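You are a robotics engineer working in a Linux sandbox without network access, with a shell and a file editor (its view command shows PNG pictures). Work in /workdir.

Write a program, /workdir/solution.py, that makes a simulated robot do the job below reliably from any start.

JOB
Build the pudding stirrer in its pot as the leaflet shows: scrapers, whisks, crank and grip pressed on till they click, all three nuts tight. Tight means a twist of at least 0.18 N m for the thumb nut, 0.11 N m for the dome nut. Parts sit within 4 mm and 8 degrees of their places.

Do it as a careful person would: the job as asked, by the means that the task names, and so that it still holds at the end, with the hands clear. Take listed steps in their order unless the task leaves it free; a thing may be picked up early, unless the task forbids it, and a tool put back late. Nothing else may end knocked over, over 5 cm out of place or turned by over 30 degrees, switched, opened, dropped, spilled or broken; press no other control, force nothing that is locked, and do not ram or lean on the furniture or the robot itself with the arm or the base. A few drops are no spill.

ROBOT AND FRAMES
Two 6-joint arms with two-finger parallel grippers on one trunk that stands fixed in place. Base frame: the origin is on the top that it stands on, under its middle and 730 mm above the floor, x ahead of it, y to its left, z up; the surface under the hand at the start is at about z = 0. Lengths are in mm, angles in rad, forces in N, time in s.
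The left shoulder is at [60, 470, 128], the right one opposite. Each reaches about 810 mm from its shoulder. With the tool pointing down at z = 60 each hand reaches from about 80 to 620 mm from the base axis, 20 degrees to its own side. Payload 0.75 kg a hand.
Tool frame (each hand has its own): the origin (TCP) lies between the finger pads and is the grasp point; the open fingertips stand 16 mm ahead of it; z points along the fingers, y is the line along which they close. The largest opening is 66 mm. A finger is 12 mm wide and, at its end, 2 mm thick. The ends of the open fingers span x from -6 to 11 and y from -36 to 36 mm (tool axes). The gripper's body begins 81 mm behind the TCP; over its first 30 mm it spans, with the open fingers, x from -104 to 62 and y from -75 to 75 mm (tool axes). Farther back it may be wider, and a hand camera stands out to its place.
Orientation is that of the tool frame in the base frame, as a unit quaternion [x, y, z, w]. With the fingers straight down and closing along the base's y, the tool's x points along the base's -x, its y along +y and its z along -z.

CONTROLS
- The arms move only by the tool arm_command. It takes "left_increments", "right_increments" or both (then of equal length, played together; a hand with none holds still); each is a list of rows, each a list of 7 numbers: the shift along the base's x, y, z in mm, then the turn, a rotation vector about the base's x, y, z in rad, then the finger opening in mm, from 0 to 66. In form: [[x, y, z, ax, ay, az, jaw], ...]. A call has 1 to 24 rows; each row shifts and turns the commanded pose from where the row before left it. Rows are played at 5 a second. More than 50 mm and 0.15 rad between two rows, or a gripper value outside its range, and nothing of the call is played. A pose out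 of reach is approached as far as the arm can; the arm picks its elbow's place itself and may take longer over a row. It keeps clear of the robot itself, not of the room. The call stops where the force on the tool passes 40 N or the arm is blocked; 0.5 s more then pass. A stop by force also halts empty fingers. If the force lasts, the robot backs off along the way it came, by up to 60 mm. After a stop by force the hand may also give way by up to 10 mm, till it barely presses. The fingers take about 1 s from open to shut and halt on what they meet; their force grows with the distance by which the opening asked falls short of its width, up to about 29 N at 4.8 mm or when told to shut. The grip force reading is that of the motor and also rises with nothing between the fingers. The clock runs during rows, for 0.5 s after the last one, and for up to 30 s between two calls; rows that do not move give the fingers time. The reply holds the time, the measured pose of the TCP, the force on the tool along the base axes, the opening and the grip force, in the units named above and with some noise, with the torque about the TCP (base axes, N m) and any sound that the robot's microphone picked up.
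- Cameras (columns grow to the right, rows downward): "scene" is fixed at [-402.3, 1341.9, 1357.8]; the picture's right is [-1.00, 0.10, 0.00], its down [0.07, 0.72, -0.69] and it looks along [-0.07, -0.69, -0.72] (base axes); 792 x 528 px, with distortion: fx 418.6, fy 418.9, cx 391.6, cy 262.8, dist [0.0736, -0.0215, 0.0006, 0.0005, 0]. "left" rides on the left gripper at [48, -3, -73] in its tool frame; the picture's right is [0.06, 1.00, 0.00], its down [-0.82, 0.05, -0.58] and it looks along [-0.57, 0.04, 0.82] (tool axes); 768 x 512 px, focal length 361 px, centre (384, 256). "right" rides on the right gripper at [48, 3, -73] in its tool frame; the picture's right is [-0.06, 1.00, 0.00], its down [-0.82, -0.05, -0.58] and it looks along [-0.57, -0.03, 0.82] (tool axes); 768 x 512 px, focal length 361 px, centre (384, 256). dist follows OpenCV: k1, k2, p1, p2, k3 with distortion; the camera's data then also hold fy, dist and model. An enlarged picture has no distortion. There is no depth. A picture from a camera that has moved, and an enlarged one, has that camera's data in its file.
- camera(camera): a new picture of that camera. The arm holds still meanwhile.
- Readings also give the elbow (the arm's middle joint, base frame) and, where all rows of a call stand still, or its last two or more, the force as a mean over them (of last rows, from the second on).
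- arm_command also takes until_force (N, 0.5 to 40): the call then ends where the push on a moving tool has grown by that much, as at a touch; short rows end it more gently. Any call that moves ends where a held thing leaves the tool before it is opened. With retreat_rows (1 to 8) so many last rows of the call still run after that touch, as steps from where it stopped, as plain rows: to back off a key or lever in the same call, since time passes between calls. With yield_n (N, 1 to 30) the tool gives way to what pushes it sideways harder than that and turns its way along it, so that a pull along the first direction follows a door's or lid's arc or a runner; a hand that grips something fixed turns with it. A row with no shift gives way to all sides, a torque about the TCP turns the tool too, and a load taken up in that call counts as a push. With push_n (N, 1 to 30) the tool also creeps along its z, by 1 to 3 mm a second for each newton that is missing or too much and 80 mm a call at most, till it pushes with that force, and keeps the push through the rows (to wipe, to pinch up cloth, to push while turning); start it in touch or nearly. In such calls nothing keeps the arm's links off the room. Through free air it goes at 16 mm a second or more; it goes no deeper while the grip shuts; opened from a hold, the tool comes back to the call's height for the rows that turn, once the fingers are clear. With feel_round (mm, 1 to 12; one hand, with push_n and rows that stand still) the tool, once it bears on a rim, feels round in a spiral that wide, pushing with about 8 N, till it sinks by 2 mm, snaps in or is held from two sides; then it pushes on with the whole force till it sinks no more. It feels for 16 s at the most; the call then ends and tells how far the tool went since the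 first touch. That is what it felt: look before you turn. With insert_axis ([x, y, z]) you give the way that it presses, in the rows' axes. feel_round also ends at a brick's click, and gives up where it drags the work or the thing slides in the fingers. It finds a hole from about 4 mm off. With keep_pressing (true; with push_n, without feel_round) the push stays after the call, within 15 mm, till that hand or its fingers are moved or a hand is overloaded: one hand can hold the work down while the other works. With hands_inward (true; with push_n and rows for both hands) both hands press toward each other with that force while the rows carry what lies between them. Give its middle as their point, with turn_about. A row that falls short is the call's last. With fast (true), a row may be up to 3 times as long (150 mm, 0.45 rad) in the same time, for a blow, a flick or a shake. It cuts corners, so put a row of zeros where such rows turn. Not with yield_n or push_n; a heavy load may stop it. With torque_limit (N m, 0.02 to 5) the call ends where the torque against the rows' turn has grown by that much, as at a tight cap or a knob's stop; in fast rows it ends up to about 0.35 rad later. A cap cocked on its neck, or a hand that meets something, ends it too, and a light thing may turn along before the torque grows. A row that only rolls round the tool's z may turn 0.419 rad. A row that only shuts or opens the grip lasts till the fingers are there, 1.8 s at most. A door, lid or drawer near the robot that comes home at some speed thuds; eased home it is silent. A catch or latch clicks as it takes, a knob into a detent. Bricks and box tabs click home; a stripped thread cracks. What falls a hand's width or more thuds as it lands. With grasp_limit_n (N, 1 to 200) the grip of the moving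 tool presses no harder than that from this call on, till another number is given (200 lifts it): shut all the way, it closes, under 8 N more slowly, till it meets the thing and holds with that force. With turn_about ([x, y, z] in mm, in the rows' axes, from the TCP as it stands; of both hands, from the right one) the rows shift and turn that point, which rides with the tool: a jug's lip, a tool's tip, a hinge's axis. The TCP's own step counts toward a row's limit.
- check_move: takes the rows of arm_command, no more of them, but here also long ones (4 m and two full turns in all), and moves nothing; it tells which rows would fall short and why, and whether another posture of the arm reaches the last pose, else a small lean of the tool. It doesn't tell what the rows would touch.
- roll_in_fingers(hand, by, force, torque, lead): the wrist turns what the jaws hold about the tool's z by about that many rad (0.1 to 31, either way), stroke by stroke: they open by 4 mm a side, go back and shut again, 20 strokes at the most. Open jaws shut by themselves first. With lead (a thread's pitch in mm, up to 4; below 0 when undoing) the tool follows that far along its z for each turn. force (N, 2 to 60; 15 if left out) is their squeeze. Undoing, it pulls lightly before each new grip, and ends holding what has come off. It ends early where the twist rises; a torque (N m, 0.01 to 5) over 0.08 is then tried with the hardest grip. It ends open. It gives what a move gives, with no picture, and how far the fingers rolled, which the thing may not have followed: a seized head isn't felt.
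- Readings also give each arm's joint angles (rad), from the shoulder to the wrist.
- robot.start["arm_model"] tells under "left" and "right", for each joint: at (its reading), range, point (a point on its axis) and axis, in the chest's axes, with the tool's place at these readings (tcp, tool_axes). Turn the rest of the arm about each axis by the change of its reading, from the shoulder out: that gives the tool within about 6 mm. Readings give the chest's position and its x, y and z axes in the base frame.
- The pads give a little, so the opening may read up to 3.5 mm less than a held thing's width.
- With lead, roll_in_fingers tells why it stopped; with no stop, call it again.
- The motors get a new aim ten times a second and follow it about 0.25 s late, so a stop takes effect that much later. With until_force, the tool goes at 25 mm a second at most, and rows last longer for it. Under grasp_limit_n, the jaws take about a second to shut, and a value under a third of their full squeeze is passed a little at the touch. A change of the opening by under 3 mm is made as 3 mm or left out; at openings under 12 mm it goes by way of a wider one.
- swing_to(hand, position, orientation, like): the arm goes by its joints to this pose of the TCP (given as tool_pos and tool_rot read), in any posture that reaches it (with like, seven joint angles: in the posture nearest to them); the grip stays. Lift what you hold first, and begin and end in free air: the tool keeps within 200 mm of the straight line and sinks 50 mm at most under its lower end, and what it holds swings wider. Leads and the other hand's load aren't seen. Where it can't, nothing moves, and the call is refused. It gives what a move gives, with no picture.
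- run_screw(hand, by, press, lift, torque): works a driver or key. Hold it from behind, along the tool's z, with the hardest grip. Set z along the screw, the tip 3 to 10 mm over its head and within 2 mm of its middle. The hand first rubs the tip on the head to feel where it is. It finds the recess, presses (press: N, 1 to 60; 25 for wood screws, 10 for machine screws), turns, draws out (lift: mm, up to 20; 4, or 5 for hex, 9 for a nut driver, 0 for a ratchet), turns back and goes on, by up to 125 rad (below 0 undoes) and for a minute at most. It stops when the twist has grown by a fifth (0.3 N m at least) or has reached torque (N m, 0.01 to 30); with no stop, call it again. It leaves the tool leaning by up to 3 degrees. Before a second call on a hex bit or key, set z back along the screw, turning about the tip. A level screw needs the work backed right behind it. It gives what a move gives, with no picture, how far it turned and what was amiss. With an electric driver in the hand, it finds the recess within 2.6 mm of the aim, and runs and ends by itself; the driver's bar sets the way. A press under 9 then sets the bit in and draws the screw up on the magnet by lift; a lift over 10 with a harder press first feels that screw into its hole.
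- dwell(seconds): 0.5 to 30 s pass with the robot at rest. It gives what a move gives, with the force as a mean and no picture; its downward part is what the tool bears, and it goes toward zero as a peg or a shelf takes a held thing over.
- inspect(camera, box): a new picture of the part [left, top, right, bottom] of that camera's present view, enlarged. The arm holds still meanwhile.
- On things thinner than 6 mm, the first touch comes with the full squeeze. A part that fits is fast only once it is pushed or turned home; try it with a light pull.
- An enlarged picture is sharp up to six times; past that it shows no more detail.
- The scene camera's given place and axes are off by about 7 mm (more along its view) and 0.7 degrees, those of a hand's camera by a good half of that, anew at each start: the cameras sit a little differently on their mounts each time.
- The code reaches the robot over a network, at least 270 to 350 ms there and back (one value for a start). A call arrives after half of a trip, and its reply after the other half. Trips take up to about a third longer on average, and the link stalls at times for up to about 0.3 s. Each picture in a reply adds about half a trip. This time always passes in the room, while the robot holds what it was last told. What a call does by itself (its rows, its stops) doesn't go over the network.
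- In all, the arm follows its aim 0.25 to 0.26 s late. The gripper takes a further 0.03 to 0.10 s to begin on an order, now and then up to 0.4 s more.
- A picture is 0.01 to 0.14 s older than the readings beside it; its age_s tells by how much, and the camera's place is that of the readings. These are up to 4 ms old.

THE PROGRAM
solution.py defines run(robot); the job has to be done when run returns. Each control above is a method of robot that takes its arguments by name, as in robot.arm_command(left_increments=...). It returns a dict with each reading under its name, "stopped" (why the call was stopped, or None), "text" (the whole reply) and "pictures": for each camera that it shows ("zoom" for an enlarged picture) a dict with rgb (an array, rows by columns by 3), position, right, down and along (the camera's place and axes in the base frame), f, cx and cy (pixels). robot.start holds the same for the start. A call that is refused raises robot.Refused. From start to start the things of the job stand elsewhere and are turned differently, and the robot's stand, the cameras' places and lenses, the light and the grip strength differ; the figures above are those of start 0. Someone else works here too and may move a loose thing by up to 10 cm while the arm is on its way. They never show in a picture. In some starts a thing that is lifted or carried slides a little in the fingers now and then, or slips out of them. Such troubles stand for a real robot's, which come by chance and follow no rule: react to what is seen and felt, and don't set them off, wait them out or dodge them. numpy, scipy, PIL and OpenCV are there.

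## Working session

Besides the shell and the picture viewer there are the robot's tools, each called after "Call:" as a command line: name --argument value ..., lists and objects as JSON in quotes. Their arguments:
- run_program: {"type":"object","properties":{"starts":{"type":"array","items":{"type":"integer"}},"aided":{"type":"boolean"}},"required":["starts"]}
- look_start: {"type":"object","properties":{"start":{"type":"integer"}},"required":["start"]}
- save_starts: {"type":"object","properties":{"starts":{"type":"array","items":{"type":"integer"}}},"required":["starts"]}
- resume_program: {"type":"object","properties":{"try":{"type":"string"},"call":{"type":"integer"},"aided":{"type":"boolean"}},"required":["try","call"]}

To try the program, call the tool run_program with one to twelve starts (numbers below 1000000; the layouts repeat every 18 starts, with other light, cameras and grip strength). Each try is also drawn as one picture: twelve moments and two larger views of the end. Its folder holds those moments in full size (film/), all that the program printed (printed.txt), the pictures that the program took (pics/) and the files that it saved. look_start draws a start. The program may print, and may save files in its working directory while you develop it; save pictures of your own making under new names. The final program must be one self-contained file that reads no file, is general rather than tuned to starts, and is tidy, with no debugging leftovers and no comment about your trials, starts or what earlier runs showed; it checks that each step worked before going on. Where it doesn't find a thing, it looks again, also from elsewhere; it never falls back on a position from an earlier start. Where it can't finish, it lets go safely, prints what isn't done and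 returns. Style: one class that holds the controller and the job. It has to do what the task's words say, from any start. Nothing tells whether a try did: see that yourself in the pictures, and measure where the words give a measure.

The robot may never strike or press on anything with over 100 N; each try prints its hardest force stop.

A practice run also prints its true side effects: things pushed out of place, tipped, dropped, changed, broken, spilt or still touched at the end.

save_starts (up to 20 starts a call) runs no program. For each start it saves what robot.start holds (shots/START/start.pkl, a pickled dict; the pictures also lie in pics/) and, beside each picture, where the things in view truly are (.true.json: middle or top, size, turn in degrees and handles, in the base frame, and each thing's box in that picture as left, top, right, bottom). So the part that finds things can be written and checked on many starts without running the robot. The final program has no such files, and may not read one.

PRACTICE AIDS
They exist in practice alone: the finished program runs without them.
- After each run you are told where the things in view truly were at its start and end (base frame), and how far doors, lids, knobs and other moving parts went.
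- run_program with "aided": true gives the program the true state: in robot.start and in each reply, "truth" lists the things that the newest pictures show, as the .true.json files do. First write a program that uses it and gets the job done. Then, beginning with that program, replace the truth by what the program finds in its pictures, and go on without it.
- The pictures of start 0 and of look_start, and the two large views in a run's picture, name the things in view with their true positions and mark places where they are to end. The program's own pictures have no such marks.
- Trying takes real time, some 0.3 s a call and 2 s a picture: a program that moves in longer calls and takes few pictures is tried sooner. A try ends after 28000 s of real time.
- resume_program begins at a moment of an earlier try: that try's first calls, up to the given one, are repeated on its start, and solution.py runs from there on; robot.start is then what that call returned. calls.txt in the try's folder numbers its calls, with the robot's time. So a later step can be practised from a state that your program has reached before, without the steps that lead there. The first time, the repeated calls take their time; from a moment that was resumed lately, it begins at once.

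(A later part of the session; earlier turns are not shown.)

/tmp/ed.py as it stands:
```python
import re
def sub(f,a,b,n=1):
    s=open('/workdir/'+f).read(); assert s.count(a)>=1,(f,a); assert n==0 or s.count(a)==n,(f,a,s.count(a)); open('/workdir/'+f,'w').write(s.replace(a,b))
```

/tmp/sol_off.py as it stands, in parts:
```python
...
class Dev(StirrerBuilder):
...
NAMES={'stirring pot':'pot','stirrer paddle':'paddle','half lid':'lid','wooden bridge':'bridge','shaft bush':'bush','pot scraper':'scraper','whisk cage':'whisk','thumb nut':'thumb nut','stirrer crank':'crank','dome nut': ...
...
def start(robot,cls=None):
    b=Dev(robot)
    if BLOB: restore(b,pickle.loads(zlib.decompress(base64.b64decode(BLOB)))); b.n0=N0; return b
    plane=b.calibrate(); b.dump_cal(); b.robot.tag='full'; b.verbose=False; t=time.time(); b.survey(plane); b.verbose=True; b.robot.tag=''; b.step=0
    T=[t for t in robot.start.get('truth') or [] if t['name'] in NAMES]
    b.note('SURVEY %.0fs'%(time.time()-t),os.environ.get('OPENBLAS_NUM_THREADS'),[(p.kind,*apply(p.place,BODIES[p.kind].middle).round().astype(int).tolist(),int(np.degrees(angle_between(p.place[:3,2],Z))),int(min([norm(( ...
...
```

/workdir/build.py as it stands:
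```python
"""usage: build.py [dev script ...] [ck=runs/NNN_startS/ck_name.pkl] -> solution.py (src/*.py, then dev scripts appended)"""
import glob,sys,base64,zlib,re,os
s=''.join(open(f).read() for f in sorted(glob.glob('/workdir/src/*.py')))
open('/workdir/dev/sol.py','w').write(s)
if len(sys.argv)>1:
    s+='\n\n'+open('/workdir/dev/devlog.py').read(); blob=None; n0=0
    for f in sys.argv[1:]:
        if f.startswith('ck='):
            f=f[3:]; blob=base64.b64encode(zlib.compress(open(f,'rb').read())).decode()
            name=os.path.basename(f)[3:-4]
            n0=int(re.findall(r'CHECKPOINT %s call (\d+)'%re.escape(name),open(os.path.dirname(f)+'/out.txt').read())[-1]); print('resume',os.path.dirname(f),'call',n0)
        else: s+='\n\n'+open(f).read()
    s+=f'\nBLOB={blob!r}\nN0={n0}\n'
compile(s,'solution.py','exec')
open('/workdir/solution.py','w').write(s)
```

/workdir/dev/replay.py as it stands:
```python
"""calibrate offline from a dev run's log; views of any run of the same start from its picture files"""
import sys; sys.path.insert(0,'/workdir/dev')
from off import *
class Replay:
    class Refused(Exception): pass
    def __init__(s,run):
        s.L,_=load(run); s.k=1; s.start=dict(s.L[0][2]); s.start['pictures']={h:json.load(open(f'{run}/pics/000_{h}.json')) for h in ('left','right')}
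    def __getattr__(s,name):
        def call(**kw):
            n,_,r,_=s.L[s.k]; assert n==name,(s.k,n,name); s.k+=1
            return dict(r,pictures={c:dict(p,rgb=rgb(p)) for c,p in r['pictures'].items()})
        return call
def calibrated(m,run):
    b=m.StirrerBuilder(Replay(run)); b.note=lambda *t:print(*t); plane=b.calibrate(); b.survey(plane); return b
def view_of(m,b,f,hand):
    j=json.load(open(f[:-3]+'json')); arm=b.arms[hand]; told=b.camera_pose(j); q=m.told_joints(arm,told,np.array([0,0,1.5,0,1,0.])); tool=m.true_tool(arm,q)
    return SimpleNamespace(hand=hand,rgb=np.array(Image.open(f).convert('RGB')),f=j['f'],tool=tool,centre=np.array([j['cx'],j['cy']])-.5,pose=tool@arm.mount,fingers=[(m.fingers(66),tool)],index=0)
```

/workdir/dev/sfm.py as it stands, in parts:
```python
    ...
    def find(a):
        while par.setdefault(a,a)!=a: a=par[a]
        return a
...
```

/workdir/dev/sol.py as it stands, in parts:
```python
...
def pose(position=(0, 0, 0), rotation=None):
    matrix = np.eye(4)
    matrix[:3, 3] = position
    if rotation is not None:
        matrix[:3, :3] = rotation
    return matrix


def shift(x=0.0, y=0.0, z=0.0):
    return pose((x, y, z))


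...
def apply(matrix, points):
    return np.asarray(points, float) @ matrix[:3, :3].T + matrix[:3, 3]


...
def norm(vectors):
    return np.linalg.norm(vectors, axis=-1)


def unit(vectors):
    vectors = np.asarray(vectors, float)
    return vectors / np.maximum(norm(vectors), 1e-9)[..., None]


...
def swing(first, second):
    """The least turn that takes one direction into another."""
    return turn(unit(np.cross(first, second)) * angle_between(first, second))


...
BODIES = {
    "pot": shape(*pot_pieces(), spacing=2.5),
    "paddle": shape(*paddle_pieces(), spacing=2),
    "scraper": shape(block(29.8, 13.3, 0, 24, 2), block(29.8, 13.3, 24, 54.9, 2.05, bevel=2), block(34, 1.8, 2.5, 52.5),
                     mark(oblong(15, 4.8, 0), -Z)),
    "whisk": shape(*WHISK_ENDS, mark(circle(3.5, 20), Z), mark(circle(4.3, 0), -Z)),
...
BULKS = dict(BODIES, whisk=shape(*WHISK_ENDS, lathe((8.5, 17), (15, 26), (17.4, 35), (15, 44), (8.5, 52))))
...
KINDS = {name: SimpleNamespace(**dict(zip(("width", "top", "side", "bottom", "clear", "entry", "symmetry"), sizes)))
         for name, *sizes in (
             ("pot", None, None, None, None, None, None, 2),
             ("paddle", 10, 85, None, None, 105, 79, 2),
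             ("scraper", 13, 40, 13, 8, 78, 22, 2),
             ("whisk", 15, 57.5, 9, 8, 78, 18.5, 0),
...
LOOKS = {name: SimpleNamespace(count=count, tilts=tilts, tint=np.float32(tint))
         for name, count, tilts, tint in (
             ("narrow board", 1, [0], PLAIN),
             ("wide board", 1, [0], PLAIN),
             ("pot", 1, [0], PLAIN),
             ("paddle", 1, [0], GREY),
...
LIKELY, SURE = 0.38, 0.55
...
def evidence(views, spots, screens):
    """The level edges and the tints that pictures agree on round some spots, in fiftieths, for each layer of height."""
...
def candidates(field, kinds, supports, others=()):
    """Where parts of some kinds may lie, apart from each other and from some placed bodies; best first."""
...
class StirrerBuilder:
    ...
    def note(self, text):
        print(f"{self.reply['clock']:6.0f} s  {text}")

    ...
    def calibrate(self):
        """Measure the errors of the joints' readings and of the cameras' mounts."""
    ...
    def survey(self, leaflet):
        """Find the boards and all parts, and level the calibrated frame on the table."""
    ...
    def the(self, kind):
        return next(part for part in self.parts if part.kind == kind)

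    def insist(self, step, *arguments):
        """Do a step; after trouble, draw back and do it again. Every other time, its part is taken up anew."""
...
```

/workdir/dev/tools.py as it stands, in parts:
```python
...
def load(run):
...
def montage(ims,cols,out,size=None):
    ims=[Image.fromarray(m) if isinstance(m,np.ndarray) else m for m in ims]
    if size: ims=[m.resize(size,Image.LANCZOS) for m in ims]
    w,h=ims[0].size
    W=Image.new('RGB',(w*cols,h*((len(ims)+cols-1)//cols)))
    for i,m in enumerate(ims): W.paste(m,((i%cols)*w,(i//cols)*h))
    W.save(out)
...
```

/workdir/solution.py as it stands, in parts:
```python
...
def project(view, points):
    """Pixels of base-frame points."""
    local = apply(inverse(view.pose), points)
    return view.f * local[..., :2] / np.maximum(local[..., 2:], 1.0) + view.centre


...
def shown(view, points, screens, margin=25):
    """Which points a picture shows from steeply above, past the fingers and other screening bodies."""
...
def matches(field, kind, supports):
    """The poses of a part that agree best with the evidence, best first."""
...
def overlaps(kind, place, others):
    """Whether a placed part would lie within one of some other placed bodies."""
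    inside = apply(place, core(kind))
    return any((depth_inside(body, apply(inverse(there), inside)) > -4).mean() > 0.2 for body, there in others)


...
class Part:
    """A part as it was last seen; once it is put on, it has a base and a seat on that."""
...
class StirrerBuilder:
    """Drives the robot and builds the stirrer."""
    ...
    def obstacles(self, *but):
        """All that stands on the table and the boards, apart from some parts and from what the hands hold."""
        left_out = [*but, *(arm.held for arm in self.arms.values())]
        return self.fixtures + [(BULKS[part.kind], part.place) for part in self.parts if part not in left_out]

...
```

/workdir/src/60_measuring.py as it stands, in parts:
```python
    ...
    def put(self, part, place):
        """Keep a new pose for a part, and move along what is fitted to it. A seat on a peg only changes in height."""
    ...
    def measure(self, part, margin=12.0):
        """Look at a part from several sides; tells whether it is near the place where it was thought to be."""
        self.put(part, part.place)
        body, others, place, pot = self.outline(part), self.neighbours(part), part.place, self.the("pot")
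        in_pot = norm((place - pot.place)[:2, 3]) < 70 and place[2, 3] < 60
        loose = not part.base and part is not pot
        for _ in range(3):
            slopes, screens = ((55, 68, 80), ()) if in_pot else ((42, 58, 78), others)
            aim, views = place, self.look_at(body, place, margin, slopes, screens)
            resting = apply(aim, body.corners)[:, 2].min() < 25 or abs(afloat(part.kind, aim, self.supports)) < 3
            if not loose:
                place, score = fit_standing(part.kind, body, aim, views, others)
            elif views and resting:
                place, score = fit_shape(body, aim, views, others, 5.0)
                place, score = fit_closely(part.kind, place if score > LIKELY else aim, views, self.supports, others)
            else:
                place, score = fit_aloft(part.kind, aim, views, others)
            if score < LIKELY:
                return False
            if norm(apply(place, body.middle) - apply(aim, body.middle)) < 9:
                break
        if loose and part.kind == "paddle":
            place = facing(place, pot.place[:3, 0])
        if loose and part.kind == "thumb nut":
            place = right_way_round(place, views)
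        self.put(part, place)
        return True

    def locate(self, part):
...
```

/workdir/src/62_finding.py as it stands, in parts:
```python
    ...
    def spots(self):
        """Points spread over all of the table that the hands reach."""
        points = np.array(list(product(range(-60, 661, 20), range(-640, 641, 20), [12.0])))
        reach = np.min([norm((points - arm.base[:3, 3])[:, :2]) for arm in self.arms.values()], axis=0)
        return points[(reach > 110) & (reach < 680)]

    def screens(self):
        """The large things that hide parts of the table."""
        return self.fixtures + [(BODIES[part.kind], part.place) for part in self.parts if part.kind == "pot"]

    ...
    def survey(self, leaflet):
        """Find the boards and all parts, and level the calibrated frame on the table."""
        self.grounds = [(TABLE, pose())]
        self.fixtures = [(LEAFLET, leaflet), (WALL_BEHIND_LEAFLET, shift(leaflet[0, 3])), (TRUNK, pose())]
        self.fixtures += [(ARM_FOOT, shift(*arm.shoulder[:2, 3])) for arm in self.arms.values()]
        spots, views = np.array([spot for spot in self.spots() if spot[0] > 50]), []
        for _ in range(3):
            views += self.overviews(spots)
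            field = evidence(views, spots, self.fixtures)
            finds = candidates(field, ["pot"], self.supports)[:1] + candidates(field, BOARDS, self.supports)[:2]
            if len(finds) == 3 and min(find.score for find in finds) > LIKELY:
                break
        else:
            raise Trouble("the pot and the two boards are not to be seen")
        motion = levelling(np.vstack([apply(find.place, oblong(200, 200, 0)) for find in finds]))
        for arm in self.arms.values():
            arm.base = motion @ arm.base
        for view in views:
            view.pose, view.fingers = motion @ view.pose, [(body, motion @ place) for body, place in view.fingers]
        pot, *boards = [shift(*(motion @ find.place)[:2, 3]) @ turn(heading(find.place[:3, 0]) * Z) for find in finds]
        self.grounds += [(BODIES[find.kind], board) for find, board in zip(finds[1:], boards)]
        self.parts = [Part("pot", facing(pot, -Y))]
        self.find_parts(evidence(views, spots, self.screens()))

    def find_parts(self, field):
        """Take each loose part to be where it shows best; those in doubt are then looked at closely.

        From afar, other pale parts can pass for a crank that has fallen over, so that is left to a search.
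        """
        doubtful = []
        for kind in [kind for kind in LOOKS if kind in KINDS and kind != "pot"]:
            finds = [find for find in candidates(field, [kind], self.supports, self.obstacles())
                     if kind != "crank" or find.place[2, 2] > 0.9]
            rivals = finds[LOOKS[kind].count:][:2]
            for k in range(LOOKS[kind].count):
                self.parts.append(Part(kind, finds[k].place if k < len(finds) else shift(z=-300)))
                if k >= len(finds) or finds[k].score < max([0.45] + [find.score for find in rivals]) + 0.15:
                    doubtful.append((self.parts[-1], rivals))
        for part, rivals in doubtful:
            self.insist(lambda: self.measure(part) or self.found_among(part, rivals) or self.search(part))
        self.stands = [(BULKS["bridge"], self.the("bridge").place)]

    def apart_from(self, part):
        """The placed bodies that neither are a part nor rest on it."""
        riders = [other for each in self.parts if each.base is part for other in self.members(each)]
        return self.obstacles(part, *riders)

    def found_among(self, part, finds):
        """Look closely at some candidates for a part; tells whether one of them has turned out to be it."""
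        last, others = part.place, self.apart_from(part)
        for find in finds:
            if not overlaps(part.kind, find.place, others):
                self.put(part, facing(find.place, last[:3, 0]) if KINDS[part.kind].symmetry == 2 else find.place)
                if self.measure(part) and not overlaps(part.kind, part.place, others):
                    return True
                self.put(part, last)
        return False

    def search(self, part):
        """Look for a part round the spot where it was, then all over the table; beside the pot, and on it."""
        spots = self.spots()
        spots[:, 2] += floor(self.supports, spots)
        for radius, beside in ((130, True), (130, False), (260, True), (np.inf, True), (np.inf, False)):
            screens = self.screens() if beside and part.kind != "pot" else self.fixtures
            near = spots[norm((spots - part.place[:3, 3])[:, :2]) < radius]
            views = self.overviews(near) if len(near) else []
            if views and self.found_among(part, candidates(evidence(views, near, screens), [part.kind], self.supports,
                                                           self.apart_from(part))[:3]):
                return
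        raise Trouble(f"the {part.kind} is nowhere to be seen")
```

```bash
cd /workdir && grep -n "self.measure(\|def measure\b" src/*.py dev/devlog.py; cat > /tmp/e1.py <<'E'
import sys; sys.path.insert(0,'/tmp')
from ed import sub
f='src/60_measuring.py'
sub(f,'''        """Look at a part from several sides; tells whether it is near the place where it was thought to be."""
''','''        """Look at a part from several sides; tells how well it matches near its supposed place, or 0 if not at all."""
''')
sub(f,'''            if score < LIKELY:
                return False
''','''            if score < LIKELY:
                return 0.0
''')
sub(f,'''        self.put(part, place)
        return True
''','''        self.put(part, place)
        return score
''')
f='src/62_finding.py'
sub(f,'''        self.find_parts(evidence(views, spots, self.screens()))

    def find_parts(self, field):
        """Take each loose part to be where it shows best; those in doubt are then looked at closely.

        From afar, other pale parts can pass for a crank that has fallen over, so that is left to a search.
        """
        doubtful = []
        for kind in [kind for kind in LOOKS if kind in KINDS and kind != "pot"]:
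''','''        kinds = [kind for kind in LOOKS if kind in KINDS and kind != "pot"]
        self.insist(self.find_parts, evidence(views, spots, self.screens()), kinds)

    def find_parts(self, field, kinds):
        """Take each loose part to be where it shows best; those in doubt are then looked at closely.

        From afar, other pale parts can pass for a crank that has fallen over, so that is left to a search.
        A part that is not found may have been taken for another one, so its kind comes first the next time.
        """
        self.parts, doubtful = [self.the("pot")], []
        for kind in kinds:
''')
sub(f,'''            rivals = finds[LOOKS[kind].count:][:2]
''','''            rivals = finds[LOOKS[kind].count:][:2]
            enough = max([0.45] + [find.score for find in rivals]) + 0.15 + 0.2 * self.mishaps
''')
sub(f,'''finds[k].score < max([0.45] + [find.score for find in rivals]) + 0.15:''','''finds[k].score < enough:''')
sub(f,'''            self.insist(lambda: self.measure(part) or self.found_among(part, rivals) or self.search(part))
        self.stands = [(BULKS["bridge"], self.the("bridge").place)]
''','''            if not self.identify(part) and not self.found_among(part, rivals):
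                kinds.sort(key=lambda kind: kind != part.kind)
                self.search(part)
        self.stands = [(BULKS["bridge"], self.the("bridge").place)]

    def identify(self, part):
        """Whether it is this part that lies at its place. One that can lie in many ways must match better at first."""
        return self.measure(part) >= LIKELY + 0.03 * (3 - self.mishaps) * (len(LOOKS[part.kind].tilts) > 1)
''')
sub(f,'''                if self.measure(part) and not overlaps''','''                if self.identify(part) and not overlaps''')
sub(f,'''        spots = self.spots()
        spots[:, 2] += floor''','''        spots, middle, tried = self.spots(), BODIES[part.kind].middle, []
        spots[:, 2] += floor''')
sub(f,'''            if views and self.found_among(part, candidates(evidence(views, near, screens), [part.kind], self.supports,
                                                           self.apart_from(part))[:3]):
                return
''','''            finds = views and candidates(evidence(views, near, screens), [part.kind], self.supports,
                                         self.apart_from(part))
            finds = [find for find in finds if sum(norm(apply(find.place, middle) - spot) < 20 for spot in tried) < 2]
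            if self.found_among(part, finds[:3]):
                return
            tried += [apply(find.place, middle) for find in finds[:3]]
''')
E
python3 /tmp/e1.py; python3 build.py; python3 dev/lint.py; grep -n "find_parts\|'measure\|\"measure" dev/devlog.py
```

```text
src/60_measuring.py:31:    def measure(self, part, margin=12.0):
src/60_measuring.py:62:        found = self.measure(part)
src/60_measuring.py:65:            if not self.measure(part, 60.0):
src/62_finding.py:88:            self.insist(lambda: self.measure(part) or self.found_among(part, rivals) or self.search(part))
src/62_finding.py:102:                if self.measure(part) and not overlaps(part.kind, part.place, others):
src/70_assembly.py:106:        aim, found = job.base.place @ seat, self.measure(part)
attrs never read []
undefined []
long [] 2399 lines
```

```bash
cd /workdir && cat > /tmp/e1.py <<'E'
import sys; sys.path.insert(0,'/tmp')
from ed import sub
f='src/62_finding.py'
sub(f,'''            rivals = finds[LOOKS[kind].count:][:2]
            enough = max([0.45] + [find.score for find in rivals]) + 0.15 + 0.2 * self.mishaps
''','''            enough = max([0.45] + [rival.score for rival in finds[LOOKS[kind].count:]]) + 0.15 + 0.2 * self.mishaps
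''')
sub(f,'''                    doubtful.append((self.parts[-1], rivals))
        for part, rivals in doubtful:
            if not self.identify(part) and not self.found_among(part, rivals):
''','''                    doubtful.append(self.parts[-1])
        lost = [part for part in doubtful if not self.identify(part)]
        for part in lost:
            part.place = shift(z=-300) @ part.place
        for part in lost:
            if not self.found_among(part, candidates(field, [part.kind], self.supports, self.apart_from(part))[:3]):
''')
E
python3 /tmp/e1.py; python3 build.py; python3 dev/lint.py; sed -n '/def find_parts/,$p' src/62_finding.py; sed -n 1,60p dev/devlog.py | cut -c1-260
```

```text
attrs never read []
undefined []
long [] 2401 lines
    def find_parts(self, field, kinds):
        """Take each loose part to be where it shows best; those in doubt are then looked at closely.

        From afar, other pale parts can pass for a crank that has fallen over, so that is left to a search.
        A part that is not found may have been taken for another one, so its kind comes first the next time.
        """
        self.parts, doubtful = [self.the("pot")], []
        for kind in kinds:
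            finds = [find for find in candidates(field, [kind], self.supports, self.obstacles())
                     if kind != "crank" or find.place[2, 2] > 0.9]
            enough = max([0.45] + [rival.score for rival in finds[LOOKS[kind].count:]]) + 0.15 + 0.2 * self.mishaps
            for k in range(LOOKS[kind].count):
                self.parts.append(Part(kind, finds[k].place if k < len(finds) else shift(z=-300)))
                if k >= len(finds) or finds[k].score < enough:
                    doubtful.append(self.parts[-1])
        lost = [part for part in doubtful if not self.identify(part)]
        for part in lost:
            part.place = shift(z=-300) @ part.place
        for part in lost:
            if not self.found_among(part, candidates(field, [part.kind], self.supports, self.apart_from(part))[:3]):
                kinds.sort(key=lambda kind: kind != part.kind)
                self.search(part)
        self.stands = [(BULKS["bridge"], self.the("bridge").place)]

    def identify(self, part):
        """Whether it is this part that lies at its place. One that can lie in many ways must match better at first."""
        return self.measure(part) >= LIKELY + 0.03 * (3 - self.mishaps) * (len(LOOKS[part.kind].tilts) > 1)

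    def apart_from(self, part):
        """The placed bodies that neither are a part nor rest on it."""
        riders = [other for each in self.parts if each.base is part for other in self.members(each)]
        return self.obstacles(part, *riders)

    def found_among(self, part, finds):
        """Look closely at some candidates for a part; tells whether one of them has turned out to be it."""
        last, others = part.place, self.apart_from(part)
        for find in finds:
            if not overlaps(part.kind, find.place, others):
                self.put(part, facing(find.place, last[:3, 0]) if KINDS[part.kind].symmetry == 2 else find.place)
                if self.identify(part) and not overlaps(part.kind, part.place, others):
                    return True
                self.put(part, last)
        return False

    def search(self, part):
        """Look for a part round the spot where it was, then all over the table; beside the pot, and on it."""
        spots, middle, tried = self.spots(), BODIES[part.kind].middle, []
        spots[:, 2] += floor(self.supports, spots)
        for radius, beside in ((130, True), (130, False), (260, True), (np.inf, True), (np.inf, False)):
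            screens = self.screens() if beside and part.kind != "pot" else self.fixtures
            near = spots[norm((spots - part.place[:3, 3])[:, :2]) < radius]
            views = self.overviews(near) if len(near) else []
            finds = views and candidates(evidence(views, near, screens), [part.kind], self.supports,
                                         self.apart_from(part))
            finds = [find for find in finds if sum(norm(apply(find.place, middle) - spot) < 20 for spot in tried) < 2]
            if self.found_among(part, finds[:3]):
                return
            tried += [apply(find.place, middle) for find in finds[:3]]
        raise Trouble(f"the {part.kind} is nowhere to be seen")
import pickle, time, sys, traceback, base64, zlib
import ctypes, os
    for _n in ('scipy_openblas_set_num_threads64_','scipy_openblas_set_num_threads','openblas_set_num_threads'):
        try: getattr(ctypes.CDLL(_l),_n)(1)
        except (AttributeError,OSError): pass
cv2.setNumThreads(1)
np.set_printoptions(precision=2,suppress=True,linewidth=200)
class Log:
    def __init__(s,robot):
        s._r=robot; s.start=robot.start; s.Refused=robot.Refused; s._f=open('log.pkl','wb'); s.tag=''; s.n=0; s.npic=0; s.T={}; s.truth=None; s._put('start',{},robot.start)
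    def _put(s,n,kw,r):
        q={k:v for k,v in r.items() if k!='pictures'}
        q['pictures']={c:{a:b for a,b in p.items() if a!='rgb'} for c,p in r.get('pictures',{}).items()}
        if r.get('truth'): s.truth=r['truth']
        if n!='start': s.npic+=len(q['pictures'])
        pickle.dump((n,kw,q,s.tag),s._f); s._f.flush()
    def __getattr__(s,n):
        def call(**kw):
            r=getattr(s._r,n)(**kw); s.n+=1; s._put(n,kw,r); return r
        return call
def brief(x):
    if isinstance(x,Part): return x.kind
    if isinstance(x,np.ndarray) and x.shape==(4,4): return 'T'+str(np.round(x[:3,3],1)).replace('  ',' ')
    if isinstance(x,(float,np.floating)): return '%.2f'%x
    if isinstance(x,(str,int,bool,np.bool_)) or x is None: return str(x)
    if isinstance(x,np.ndarray) and x.size<7: return str(x)
    if isinstance(x,tuple) and len(x)<5: return '('+','.join(map(brief,x))+')'
    return '.'
def traced(name,extra=None):
    def f(s,*a,**k):
        t=time.process_time(); r=getattr(StirrerBuilder,name)(s,*a,**k)
        s.note('  '+name,*map(brief,a),'->',brief(r),extra(s,a,r) if extra else '','%.0fs'%(time.process_time()-t) if time.process_time()-t>8 else '')
        return r
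    return f
def heard(s): return [l[:75] for l in s.reply['text'].splitlines() if l.startswith(('the','heard','stopped'))]
def relpos(s,a,r): return f"{(s.tool(a[0])@s.arms[a[0]].hold-a[1])[:3,3]} {heard(s)}"
def lean(T): return '%.0f'%np.degrees(angle_between(T[:3,2],-Z))
_fit=fit_shape; DEV=None; _loose=fit_loose; _cand=candidates
def quiet(f):
    def g(*a,**k):
        if not DEV: return f(*a,**k)
        v=DEV.verbose; DEV.verbose=False
        try: return f(*a,**k)
        finally: DEV.verbose=v
    return g
fit_loose=quiet(_loose);
_closely=quiet(fit_closely)
def fit_closely(kind,place,views,*a):
    p,sc=_closely(kind,place,views,*a); b=BODIES[kind]
    if DEV and DEV.verbose: DEV.note('    close',kind,[v.index for v in views],'%.2f'%sc,'at',p[:3,3],'d',apply(p,b.middle)-apply(place,b.middle),'col %.2f'%colour_score(kind,p,views),'tilt %.1f yaw %.1f'%(np.degrees(angle_between(p[:3,2],Z)),np.degrees(headin
    return p,sc
pass; candidates=quiet(_cand)
def fit_shape(body,place,views,others=(),reach=3.0,play=LOOSE,axes=None):
    p,sc=_fit(body,place,views,others,reach,play,axes)
    if DEV and DEV.verbose:
        k=[n for n,b in BODIES.items() if b is body] or ['group']; A=np.eye(3) if axes is None else axes[:3,:3]
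        DEV.note('    fit',k[0],[v.index for v in views],'%.2f'%sc,'at',p[:3,3],'d',(apply(p,body.middle)-apply(place,body.middle))@A,'r',np.round(np.degrees(rotation_between(place,p)@A),1),'tilt %.1f yaw %.1f'%(np.degrees(angle_between(p[:3,2],Z)),np.degrees(
    return p,sc
class Dev(StirrerBuilder):
```

```bash
cd /workdir && cat > dev/survey.py <<'E'
_c2=candidates; SEEN=set()
def candidates(field,kinds,supports,others=()):
    finds=_c2(field,kinds,supports,others)
    if FORCE and kinds[0] in ('thumb nut','grip') and kinds[0] not in SEEN:
        SEEN.add(kinds[0])
        if kinds[0]=='thumb nut':
            finds=[f for f in finds if f.place[1,3]>0][:1]+[SimpleNamespace(kind='thumb nut',score=0.5,match=0.3,place=pose((285,-573,13))@swing(Z,unit(np.array([.93,.26,-.2])))@shift(z=-7))]
        else: finds=[SimpleNamespace(kind='grip',score=0.5,match=0.3,place=pose((490,-68,0)))]
    return finds
def run(robot):
    global FORCE
    FORCE=any(t['name']=='wooden grip' and abs(t['centre'][0]-294)<3 and abs(t['centre'][1]+568)<3 for t in robot.start['truth'])
    try:
        b=Dev(robot); plane=b.calibrate(); b.verbose=False; _f=b.identify
        def ident(p):
            b.verbose=True; r=_f(p); b.verbose=False; b.note('identify',p.kind,r); return r
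        b.identify=ident; b.survey(plane)
        T=[t for t in robot.start.get('truth') or [] if t['name'] in NAMES]
        b.note('SURVEY',FORCE,[(p.kind,int(min([norm((apply(p.place,BODIES[p.kind].middle)-t['centre'])[:2]) for t in T if NAMES[t['name']]==p.kind]+[999]))) for p in b.parts])
    except Exception: open('out.txt','a').write(traceback.format_exc())
E
python3 build.py dev/survey.py
```

```text
(no output)
```

Call:
run_program --starts '[5009,5000,5008,5005]' --aided true

```text
start 5009: the program ran to its end; ended at 306 s after 119 calls; force stops 0; side effects: none; picture: runs/059_start5009/film.png
truly, at the start (base frame, mm): stirring pot middle [371.0, -86.0, 52.0], turned -90.0 degrees; stirrer paddle middle [435.0, 190.0, 71.0], turned -45.0 degrees; half lid middle [420.0, -374.0, 22.0], turned 0.0 degrees; half lid middle [477.0, -554.0, 19.0], turned -14.0 degrees; wooden bridge middle [365.0, -290.0, 24.0], turned 0.0 degrees; shaft bush middle [355.0, -471.0, 21.0], turned 11.0 degrees; pot scraper middle [245.0, 211.0, 17.0], turned 42.0 degrees; whisk cage middle [330.0, 210.0, 41.0], turned -90.0 degrees; thumb nut middle [330.0, 130.0, 17.0], turned -90.0 degrees; pot scraper middle [227.0, 92.0, 17.0], turned -44.0 degrees; whisk cage middle [264.0, 372.0, 16.0], turned 169.0 degrees; thumb nut middle [486.0, -67.0, 7.0], turned -3.0 degrees; stirrer crank middle [295.0, -388.0, 27.0], turned -90.0 degrees; dome nut middle [329.0, -559.0, 10.0], turned -76.0 degrees; wooden grip middle [294.0, -568.0, 12.0], turned -86.0 degrees; bridge board middle [365.0, -390.0, 9.0], turned -90.0 degrees
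truly, at the end (base frame, mm): stirring pot middle [371.0, -86.0, 52.0], turned -90.0 degrees; stirrer paddle middle [435.0, 190.0, 71.0], turned -45.0 degrees; half lid middle [420.0, -374.0, 22.0], turned 0.0 degrees; half lid middle [477.0, -554.0, 19.0], turned -14.0 degrees; wooden bridge middle [365.0, -290.0, 24.0], turned 0.0 degrees; shaft bush middle [355.0, -471.0, 21.0], turned 11.0 degrees; pot scraper middle [245.0, 211.0, 17.0], turned 42.0 degrees; whisk cage middle [330.0, 210.0, 41.0], turned -90.0 degrees; thumb nut middle [330.0, 130.0, 17.0], turned -90.0 degrees; pot scraper middle [227.0, 92.0, 17.0], turned -44.0 degrees; whisk cage middle [264.0, 372.0, 16.0], turned 169.0 degrees; thumb nut middle [486.0, -67.0, 7.0], turned -3.0 degrees; stirrer crank middle [295.0, -388.0, 27.0], turned -90.0 degrees; dome nut middle [329.0, -559.0, 10.0], turned -76.0 degrees; wooden grip middle [294.0, -568.0, 12.0], turned -86.0 degrees; bridge board middle [365.0, -390.0, 9.0], turned -90.0 degrees

start 5000: the program ran to its end; ended at 872 s after 342 calls; force stops 0; side effects: none; picture: runs/059_start5000/film.png
truly, at the start (base frame, mm): stirring pot middle [365.0, 115.0, 52.0], turned -90.0 degrees; stirrer paddle middle [427.0, 387.0, 71.0], turned -46.0 degrees; half lid middle [409.0, -190.0, 22.0], turned -177.0 degrees; half lid middle [263.0, -383.0, 19.0], turned 93.0 degrees; wooden bridge middle [357.0, -106.0, 24.0], turned 2.0 degrees; shaft bush middle [380.0, -358.0, 11.0], turned -79.0 degrees; pot scraper middle [149.0, 334.0, 7.0], turned -92.0 degrees; whisk cage middle [323.0, 408.0, 41.0], turned -91.0 degrees; thumb nut middle [322.0, 328.0, 17.0], turned -91.0 degrees; pot scraper middle [157.0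, 287.0, 7.0], turned 21.0 degrees; whisk cage middle [256.0, 427.0, 27.0], turned -12.0 degrees; thumb nut middle [217.0, 341.0, 17.0], turned 113.0 degrees; stirrer crank middle [290.0, -207.0, 27.0], turned -88.0 degrees; dome nut middle [331.0, -362.0, 10.0], turned 74.0 degrees; wooden grip middle [145.0, -96.0, 12.0], turned -149.0 degrees; bridge board middle [360.0, -206.0, 9.0], turned -88.0 degrees
truly, at the end (base frame, mm): stirring pot middle [365.0, 115.0, 52.0], turned -90.0 degrees; stirrer paddle middle [427.0, 387.0, 71.0], turned -46.0 degrees; half lid middle [409.0, -190.0, 22.0], turned -177.0 degrees; half lid middle [263.0, -383.0, 19.0], turned 93.0 degrees; wooden bridge middle [357.0, -106.0, 24.0], turned 2.0 degrees; shaft bush middle [380.0, -358.0, 11.0], turned -79.0 degrees; pot scraper middle [149.0, 334.0, 7.0], turned -92.0 degrees; whisk cage middle [323.0, 408.0, 41.0], turned -91.0 degrees; thumb nut middle [322.0, 328.0, 17.0], turned -91.0 degrees; pot scraper middle [157.0, 287.0, 7.0], turned 21.0 degrees; whisk cage middle [256.0, 427.0, 27.0], turned -12.0 degrees; thumb nut middle [217.0, 341.0, 17.0], turned 113.0 degrees; dome nut middle [331.0, -362.0, 10.0], turned 74.0 degrees; wooden grip middle [145.0, -96.0, 12.0], turned -149.0 degrees; bridge board middle [360.0, -206.0, 9.0], turned -88.0 degrees; paddle board middle [358.0, 407.0, 5.0], turned -91.0 degrees

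start 5008: the program ran to its end; ended at 269 s after 107 calls; force stops 0; side effects: none; picture: runs/059_start5008/film.png
truly, at the start (base frame, mm): stirring pot middle [365.0, 15.0, 52.0], turned -90.0 degrees; stirrer paddle middle [435.0, 290.0, 71.0], turned -45.0 degrees; half lid middle [418.0, -278.0, 22.0], turned 1.0 degrees; half lid middle [409.0, -420.0, 22.0], turned -36.0 degrees; wooden bridge middle [362.0, -194.0, 24.0], turned 1.0 degrees; shaft bush middle [282.0, -473.0, 11.0], turned 106.0 degrees; pot scraper middle [257.0, 437.0, 17.0], turned -4.0 degrees; whisk cage middle [290.0, 349.0, 27.0], turned 33.0 degrees; thumb nut middle [330.0, 230.0, 17.0], turned -90.0 degrees; pot scraper middle [210.0, 171.0, 14.0], turned 178.0 degrees; whisk cage middle [314.0, 475.0, 17.0], turned 62.0 degrees; thumb nut middle [151.0, 200.0, 7.0], turned -124.0 degrees; stirrer crank middle [293.0, -293.0, 27.0], turned -89.0 degrees; dome nut middle [173.0, -413.0, 10.0], turned -164.0 degrees; wooden grip middle [115.0, -254.0, 12.0], turned -160.0 degrees; bridge board middle [363.0, -294.0, 9.0], turned -89.0 degrees
truly, at the end (base frame, mm): stirring pot middle [365.0, 15.0, 52.0], turned -90.0 degrees; stirrer paddle middle [435.0, 290.0, 71.0], turned -45.0 degrees; half lid middle [418.0, -278.0, 22.0], turned 1.0 degrees; half lid middle [409.0, -420.0, 22.0], turned -36.0 degrees; wooden bridge middle [362.0, -194.0, 24.0], turned 1.0 degrees; shaft bush middle [282.0, -473.0, 11.0], turned 106.0 degrees; pot scraper middle [257.0, 437.0, 17.0], turned -4.0 degrees; whisk cage middle [290.0, 349.0, 27.0], turned 33.0 degrees; thumb nut middle [330.0, 230.0, 17.0], turned -90.0 degrees; pot scraper middle [210.0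, 171.0, 14.0], turned 178.0 degrees; whisk cage middle [314.0, 475.0, 17.0], turned 62.0 degrees; thumb nut middle [151.0, 200.0, 7.0], turned -124.0 degrees; stirrer crank middle [293.0, -293.0, 27.0], turned -89.0 degrees; dome nut middle [173.0, -413.0, 10.0], turned -164.0 degrees; wooden grip middle [115.0, -254.0, 12.0], turned -160.0 degrees; bridge board middle [363.0, -294.0, 9.0], turned -89.0 degrees

start 5005: the program ran to its end; ended at 196 s after 92 calls; force stops 0; side effects: none; picture: runs/059_start5005/film.png
truly, at the start (base frame, mm): stirring pot middle [365.0, 115.0, 52.0], turned -90.0 degrees; stirrer paddle middle [435.0, 390.0, 71.0], turned -45.0 degrees; half lid middle [414.0, -162.0, 22.0], turned 1.0 degrees; half lid middle [449.0, -313.0, 22.0], turned -82.0 degrees; wooden bridge middle [357.0, -78.0, 24.0], turned 1.0 degrees; shaft bush middle [279.0, -368.0, 11.0], turned -145.0 degrees; pot scraper middle [252.0, 476.0, 17.0], turned -36.0 degrees; whisk cage middle [330.0, 410.0, 41.0], turned -90.0 degrees; thumb nut middle [291.0, 342.0, 17.0], turned 35.0 degrees; pot scraper middle [283.0, 299.0, 17.0], turned 156.0 degrees; whisk cage middle [324.0, 563.0, 17.0], turned 31.0 degrees; thumb nut middle [160.0, 261.0, 7.0], turned -101.0 degrees; stirrer crank middle [289.0, -178.0, 27.0], turned -89.0 degrees; dome nut middle [169.0, -296.0, 10.0], turned 179.0 degrees; wooden grip middle [631.0, -236.0, 12.0], turned -21.0 degrees; bridge board middle [359.0, -178.0, 9.0], turned -89.0 degrees
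truly, at the end (base frame, mm): stirring pot middle [365.0, 115.0, 52.0], turned -90.0 degrees; stirrer paddle middle [435.0, 390.0, 71.0], turned -45.0 degrees; half lid middle [414.0, -162.0, 22.0], turned 1.0 degrees; half lid middle [449.0, -313.0, 22.0], turned -82.0 degrees; wooden bridge middle [357.0, -78.0, 24.0], turned 1.0 degrees; shaft bush middle [279.0, -368.0, 11.0], turned -145.0 degrees; pot scraper middle [252.0, 476.0, 17.0], turned -36.0 degrees; whisk cage middle [330.0, 410.0, 41.0], turned -90.0 degrees; thumb nut middle [291.0, 342.0, 17.0], turned 35.0 degrees; pot scraper middle [283.0, 299.0, 17.0], turned 156.0 degrees; whisk cage middle [324.0, 563.0, 17.0], turned 31.0 degrees; thumb nut middle [160.0, 261.0, 7.0], turned -101.0 degrees; stirrer crank middle [289.0, -178.0, 27.0], turned -89.0 degrees; dome nut middle [169.0, -296.0, 10.0], turned 179.0 degrees; wooden grip middle [631.0, -236.0, 12.0], turned -21.0 degrees; paddle board middle [365.0, 410.0, 5.0], turned -90.0 degrees
```

```bash
cd /workdir && for s in 5009 5000 5008 5005; do echo == $s; grep -v "  fit \|bias" runs/059_start$s/out.txt | cut -c1-330; done
```

```text
== 5009
[56 119s] calibrated on 103 pairs of pictures to 0.46 px
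[99 252s]     close thumb nut [43, 44, 45] 0.38 at [ 280.87 -575.66   12.73] d [ 2.27  0.03 -1.15] col 0.34 tilt 97.2 yaw -88.3
[99 252s] identify thumb nut False
[106 268s]     close grip [46, 47, 48] 0.32 at [496.   -57.16   0.55] d [ 0.46 -5.04 -7.31] col 0.86 tilt 50.1 yaw 51.3
[106 268s] identify grip False
[112 281s]     close thumb nut [49, 50, 51] 0.70 at [492.22 -66.65   0.22] d [-0.06  0.32 -0.33] col 0.90 tilt 1.1 yaw -10.8
[112 281s] identify thumb nut True
[119 305s]     close grip [52, 53, 54] 0.76 at [ 318.58 -558.71   11.22] d [ 0.   -0.02 -0.01] col 0.43 tilt 85.8 yaw -64.1
[119 305s] identify grip True
[119 305s] SURVEY True [('pot', 6), ('paddle', 7), ('bridge', 5), ('lid', 5), ('lid', 4), ('crank', 5), ('scraper', 6), ('scraper', 6), ('thumb nut', 6), ('thumb nut', 6), ('bush', 5), ('dome nut', 4), ('whisk', 7), ('whisk', 7), ('grip', 4)]
== 5000
[56 126s] calibrated on 97 pairs of pictures to 0.34 px
[102 257s]     close bridge [44, 45, 46] 0.80 at [ 356.22 -105.7    19.42] d [ 0. -0.  0.] col 0.00 tilt 0.1 yaw 2.5
[102 257s] identify bridge True
[102 257s] identify whisk False
[110 277s]     close grip [47, 48, 49] 0.27 at [ 308.77 -377.83   21.1 ] d [ 0.58 -5.39 12.02] col 0.22 tilt 81.4 yaw 178.2
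[110 277s] identify grip False
[118 307s]     close whisk [50, 51, 52] 0.32 at [319.62 418.4   40.29] d [-12.08 -45.42   4.17] col 0.35 tilt 107.8 yaw -30.3
[118 307s] identify whisk False
[125 326s]     close whisk [53, 54, 55] 0.28 at [207.67 366.99   3.22] d [ 16.46 -41.25   0.47] col 0.39 tilt 63.6 yaw 2.1
[125 326s] identify whisk False
[131 339s]     close whisk [56, 57, 58] 0.19 at [378.5  344.36  10.09] d [16.66  7.52 24.34] col -0.01 tilt 16.2 yaw 4.2
[131 339s] identify whisk False
[148 389s] identify whisk False
[148 389s] identify whisk False
[148 389s] identify whisk False
[163 423s] identify whisk False
[163 423s] identify whisk False
[163 423s] identify whisk False
[186 482s]     close whisk [78, 79, 80] 0.16 at [ 205.66 -225.6    15.41] d [-4.63  0.2   3.72] col 0.07 tilt 65.4 yaw 93.2
[186 482s] identify whisk False
[192 495s]     close whisk [81, 82, 83] 0.19 at [ 207.26 -204.53   29.48] d [ -5.13 -48.54  -2.34] col 0.01 tilt 92.8 yaw 3.9
[192 495s] identify whisk False
[198 510s]     close whisk [84, 85, 86] 0.22 at [ 190.03 -118.79   25.2 ] d [ 9.44 -4.34 -5.47] col 0.02 tilt 90.1 yaw 99.1
[198 510s] identify whisk False
[246 630s]     close whisk [106, 107, 108] 0.65 at [320.41 408.66  10.09] d [-0.02  0.    0.02] col 0.89 tilt 0.0 yaw -157.2
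[246 630s] identify whisk True
[246 630s]   search whisk -> None  41s
[254 654s]     close grip [109, 110, 111] 0.28 at [ 308.01 -377.     23.17] d [ 0.78 -4.3  11.12] col 0.46 tilt 89.2 yaw -179.9
[254 654s] identify grip False
[259 666s]     close grip [112, 113] 0.16 at [159.17 457.61  15.11] d [ -0.09 -14.67   3.77] col -0.07 tilt 82.7 yaw -64.0
[259 666s] identify grip False
[267 687s]     close grip [114, 115, 116] 0.26 at [ 237.74 -344.79   46.76] d [  5.37 -16.98  14.1 ] col 0.15 tilt 156.0 yaw -137.8
[267 687s] identify grip False
[281 723s]     close grip [120, 121, 122] 0.30 at [ 307.84 -359.67   -3.19] d [-0.65 -5.61 -3.03] col 0.38 tilt 2.0 yaw 4.4
[281 723s] identify grip False
[288 738s]     close grip [123, 124, 125] 0.22 at [ 200.15 -325.97   24.14] d [ 3.2   2.25 -1.79] col -0.01 tilt 97.1 yaw 54.7
[288 738s] identify grip False
[296 758s]     close grip [126, 127, 128] 0.14 at [ 263.52 -253.56   24.62] d [ 1.19 -1.51  3.81] col 0.02 tilt 83.9 yaw 9.5
[296 758s] identify grip False
[308 788s]     close grip [132, 133, 134] 0.23 at [ 308.77 -349.01   22.54] d [-1.67 -0.35  3.59] col 0.25 tilt 82.8 yaw -177.4
[308 788s] identify grip False
[315 806s]     close grip [135, 136, 137] 0.19 at [ 305.78 -356.18    6.34] d [ 2.47  8.4  -5.89] col 0.44 tilt 66.3 yaw 9.5
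[315 806s] identify grip False
[322 824s]     close grip [138, 139, 140] 0.25 at [ 222.14 -306.69   11.64] d [ 0.2   0.48 -3.39] col 0.38 tilt 91.4 yaw 2.0
[322 824s] identify grip False
[342 871s]     close grip [148, 149, 150] 0.69 at [132.   -79.01  11.29] d [0.01 0.   0.  ] col 0.55 tilt 86.0 yaw 37.1
[342 871s] identify grip True
[342 871s]   search grip -> None  29s
[342 871s] SURVEY False [('pot', 1), ('paddle', 1), ('bridge', 0), ('lid', 0), ('lid', 0), ('crank', 0), ('scraper', 1), ('scraper', 1), ('thumb nut', 1), ('thumb nut', 1), ('bush', 2), ('dome nut', 0), ('whisk', 1), ('whisk', 2), ('grip', 0)]
== 5008
[56 125s] calibrated on 103 pairs of pictures to 0.55 px
[100 252s]     close bush [43, 44, 45] 0.87 at [ 279.99 -471.21   23.61] d [ 0.01 -0.    0.  ] col 0.44 tilt 179.8 yaw 157.7
[100 252s] identify bush True
[107 268s]     close grip [46, 47, 48] 0.73 at [ 103.2  -232.5    12.23] d [ 0. -0.  0.] col 0.48 tilt 85.6 yaw 24.5
[107 268s] identify grip True
[107 268s] SURVEY False [('pot', 3), ('paddle', 5), ('bridge', 4), ('lid', 4), ('lid', 3), ('crank', 4), ('scraper', 5), ('scraper', 5), ('thumb nut', 5), ('thumb nut', 5), ('bush', 2), ('dome nut', 4), ('whisk', 5), ('whisk', 4), ('grip', 3)]
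== 5005
[57 120s] calibrated on 103 pairs of pictures to 0.30 px
[92 196s] SURVEY False [('pot', 6), ('paddle', 8), ('bridge', 4), ('lid', 4), ('lid', 5), ('crank', 3), ('scraper', 10), ('scraper', 7), ('thumb nut', 7), ('thumb nut', 6), ('bush', 3), ('dome nut', 3), ('whisk', 7), ('whisk', 9), ('grip', 6)]
```

```bash
cd /workdir && cp solution.py /tmp/dev_sol.py && python3 build.py && cp solution.py dev/final_b.py && cat > /tmp/q.py <<'E'
import sys; sys.path.insert(0,'/workdir/dev')
from replay import *
m=types.ModuleType('sol'); sys.modules['sol']=m; exec(open('dev/final_b.py').read(),vars(m))
class Stop(BaseException): pass
class B(m.StirrerBuilder):
    def find_parts(s,field,kinds):
        s.field=field; raise Stop
b=B(Replay('runs/059_start5000')); plane=b.calibrate()
try: b.survey(plane)
except Stop: pass
for v in b.field.views:
    for k in ('tones','around'): v.__dict__.pop(k,None)
pickle.dump((b.arms,[(p.kind,p.place) for p in b.parts],b.grounds,b.fixtures,b.field),open('/tmp/b5000.pkl','wb'))
E
time python3 /tmp/q.py; cat > /tmp/q2.py <<'E'
import sys; sys.path.insert(0,'/workdir/dev')
from replay import *
m=types.ModuleType('sol'); sys.modules['sol']=m; exec(open(sys.argv[1]).read(),vars(m))
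b=m.StirrerBuilder(Replay('runs/059_start5000')); b.arms,parts,b.grounds,b.fixtures,field=pickle.load(open('/tmp/b5000.pkl','rb'))
b.parts=[m.Part(*p) for p in parts]
mid=lambda k,p:m.apply(p,m.BODIES[k].middle).round()
for kind in [k for k in m.LOOKS if k in m.KINDS and k!='pot']:
    if kind in('whisk','grip'):
        M=m.matches(field,kind,b.supports); print(kind,[(mid(kind,p).tolist(),round(p[2,2],1),bool(m.overlaps(kind,p,b.obstacles()))) for p in M[:30]])
    F=m.candidates(field,[kind],b.supports,b.obstacles())
    print(kind,[(mid(kind,f.place).tolist(),round(f.place[2,2],1),round(f.match,2),round(f.score,2)) for f in F[:5]])
    b.parts+=[m.Part(kind,f.place) for f in F[:m.LOOKS[kind].count]]
ims=[]
for t in ((323,408,40),(145,-96,12)):
    n=0
    for v in field.views:
        px=m.project(v,np.array([t],float))[0]
        if (px>50).all() and (px<m.PICTURE-50).all() and n<6:
            n+=1; u,w=px.astype(int); im=cv2.resize(v.rgb[w-50:w+50,u-50:u+50],(256,256)); cv2.putText(im,str(m.shown(v,np.array([t],float),field.screens)[0]),(3,14),0,.5,(0,255,255)); ims.append(im)
    ims+=[np.zeros((256,256,3),np.uint8)]*(6-n)
montage(ims,6,'pics/m1.png')
E
python3 /tmp/q2.py dev/final_b.py | sed 's/np.float64//g;s/\.0,/,/g' | cut -c1-1200
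```

```text
   126 s  calibrated on 97 pairs of pictures to 0.34 px
paddle [([426, 388, 71.0], (1.0), (0.69), (0.97)), ([289, -245, 74.0], (1.0), (0.27), (0.4)), ([288, -222, 70.0], (1.0), (0.28), (0.38))]
bridge [([356, -106, 26.0], (1.0), (0.71), (0.71)), ([378, -138, 17.0], (0.9), (0.57), (0.57)), ([242, -570, 2.0], (1.0), (0.32), (0.32))]
lid [([409, -189, 25.0], (1.0), (0.77), (0.77)), ([263, -383, 19.0], (1.0), (0.69), (0.69)), ([248, -552, 16.0], (1.0), (0.28), (0.28)), ([332, -361, 9.0], (1.0), (0.43), (0.23))]
crank [([290, -207, 30.0], (1.0), (0.64), (0.94)), ([537, 285, 7.0], (-1.0), (0.41), (0.69)), ([359, -361, 19.0], (1.0), (0.46), (0.63)), ([181, 324, 19.0], (1.0), (0.28), (0.59))]
scraper [([155, 287, 6.0], (0.0), (0.83), (1.07)), ([148, 335, 7.0], (0.0), (0.66), (0.89)), ([434, -137, 20.0], (-0.0), (0.58), (0.61)), ([379, -139, 20.0], (-0.0), (0.55), (0.6)), ([314, -195, 21.0], (0.1), (0.46), (0.48))]
thumb nut [([215, 341, 17.0], (1.0), (0.77), (1.13)), ([320, 328, 17.0], (1.0), (0.79), (1.12)), ([303, -361, 17.0], (0.2), (0.48), (0.61)), ([280, -135, 21.0], (0.0), (0.41), (0.48)), ([347, -216, 25.0], (0.0), (0.32), (0.42))]
bush [([382, -357, 12.0], (1.0), (0.71), (1.04)), ([251, 430, 22.0], (1.0), (0.61), (0.82)), ([181, 307, 14.0], (-0.9), (0.24), (0.56)), ([190, 461, 13.0], (0.0), (0.32), (0.46)), ([190, 434, 14.0], (0.1), (0.37), (0.46))]
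dome nut [([332, -362, 11.0], (1.0), (0.71), (1.11)), ([276, 428, 25.0], (-0.1), (0.48), (0.85)), ([251, 431, 21.0], (0.1), (0.61), (0.82)), ([320, 414, 22.0], (-0.0), (0.41), (0.66)), ([355, -357, 12.0], (0.2), (0.43), (0.53))]
whisk [([328, -362, 31.0], (1.0), True), ([312, -177, 17.0], (0.0), True), ([290, -198, 18.0], (-0.3), True), ([288, -175, 31.0], (1.0), True), ([347, -360, 17.0], (0.0), True), ([278, 422, 41.0], (1.0), False), ([310, -365, 17.0], (0.0), True), ([322, -340, 17.0], (0.0), True), ([255, 430, 28.0], (-0.3), False), ([298, 418, 17.0], (0.0), False), ([270, -168, 17.0], (0.0), True), ([287, -155, 17.0], (0.0), True), ([313, -447, 17.0], (0.0), False), ([293, -450, 31.0], (1.0), True), ([425, -197, 27.0], (0.0), True), ([305, -305, 17.0], (0.0), True), ([395, -195, 18.0], (-0.3), True), ([278, -402, 27.0], (0.0), True), ([358, -105, 41.0], (1.0), True), ([268, -382, 41.0], (1.0), True), ([312, -235, 17.0], (0.0), True), ([390, -175, 27.0], (0.0), True), ([262, -363, 27.0], (0.0), True), ([270, -238, 17.0], (0.0), True), ([283, -468, 17.0], (0.0), False), ([275, 402, 17.0], (0.0), False), ([230, 435, 41.0], (1.0), False), ([335, -168, 31.0], (1.0), True), ([248, -388, 27.0], (0.0), True), ([290, -238, 31.0], (1.0), True)]
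whisk [([254, 427, 27.0], (0.0), (0.54), (0.94))]
grip [([320, 332, 22.0], (1.0), True), ([215, 340, 22.0], (1.0), True), ([225, -335, 13.0], (0.1), False), ([465, -105, 22.0], (1.0), True), ([310, -350, 13.0], (0.1), False), ([372, -112, 23.0], (0.1), True), ([347, -120, 13.0], (0.1), False), ([365, -130, 13.0], (0.1), False), ([268, 128, 23.0], (0.1), False), ([178, 480, 13.0], (0.1), False), ([485, -98, 13.0], (0.1), False), ([425, -18, 23.0], (0.1), False), ([315, -195, 22.0], (1.0), False), ([150, -105, 32.0], (1.0), False), ([355, -220, 13.0], (0.1), False), ([132, 380, 13.0], (0.1), False), ([138, 540, 32.0], (1.0), False), ([260, -108, 13.0], (0.1), True), ([335, 478, 13.0], (0.1), False), ([362, 512, 13.0], (0.1), False), ([182, 302, 13.0], (0.1), False), ([350, 562, 13.0], (0.1), False), ([342, 455, 13.0], (0.1), False), ([222, -278, 13.0], (0.1), False), ([475, 105, 32.0], (1.0), False), ([352, 545, 13.0], (0.1), False), ([162, 305, 13.0], (0.1), True), ([222, -262, 13.0], (0.1), False), ([300, 518, 22.0], (1.0), False), ([475, 40, 23.0], (0.1), False)]
grip [([307, -351, 12.0], (0.1), (0.39), (0.55)), ([181, 472, 14.0], (0.1), (0.28), (0.52)), ([224, -326, 13.0], (0.2), (0.37), (0.5)), ([268, 128, 18.0], (0.4), (0.23), (0.4)), ([316, -195, 22.0], (1.0), (0.29), (0.36))]
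real	0m16.384s
user	0m23.245s
sys	0m1.253s
```

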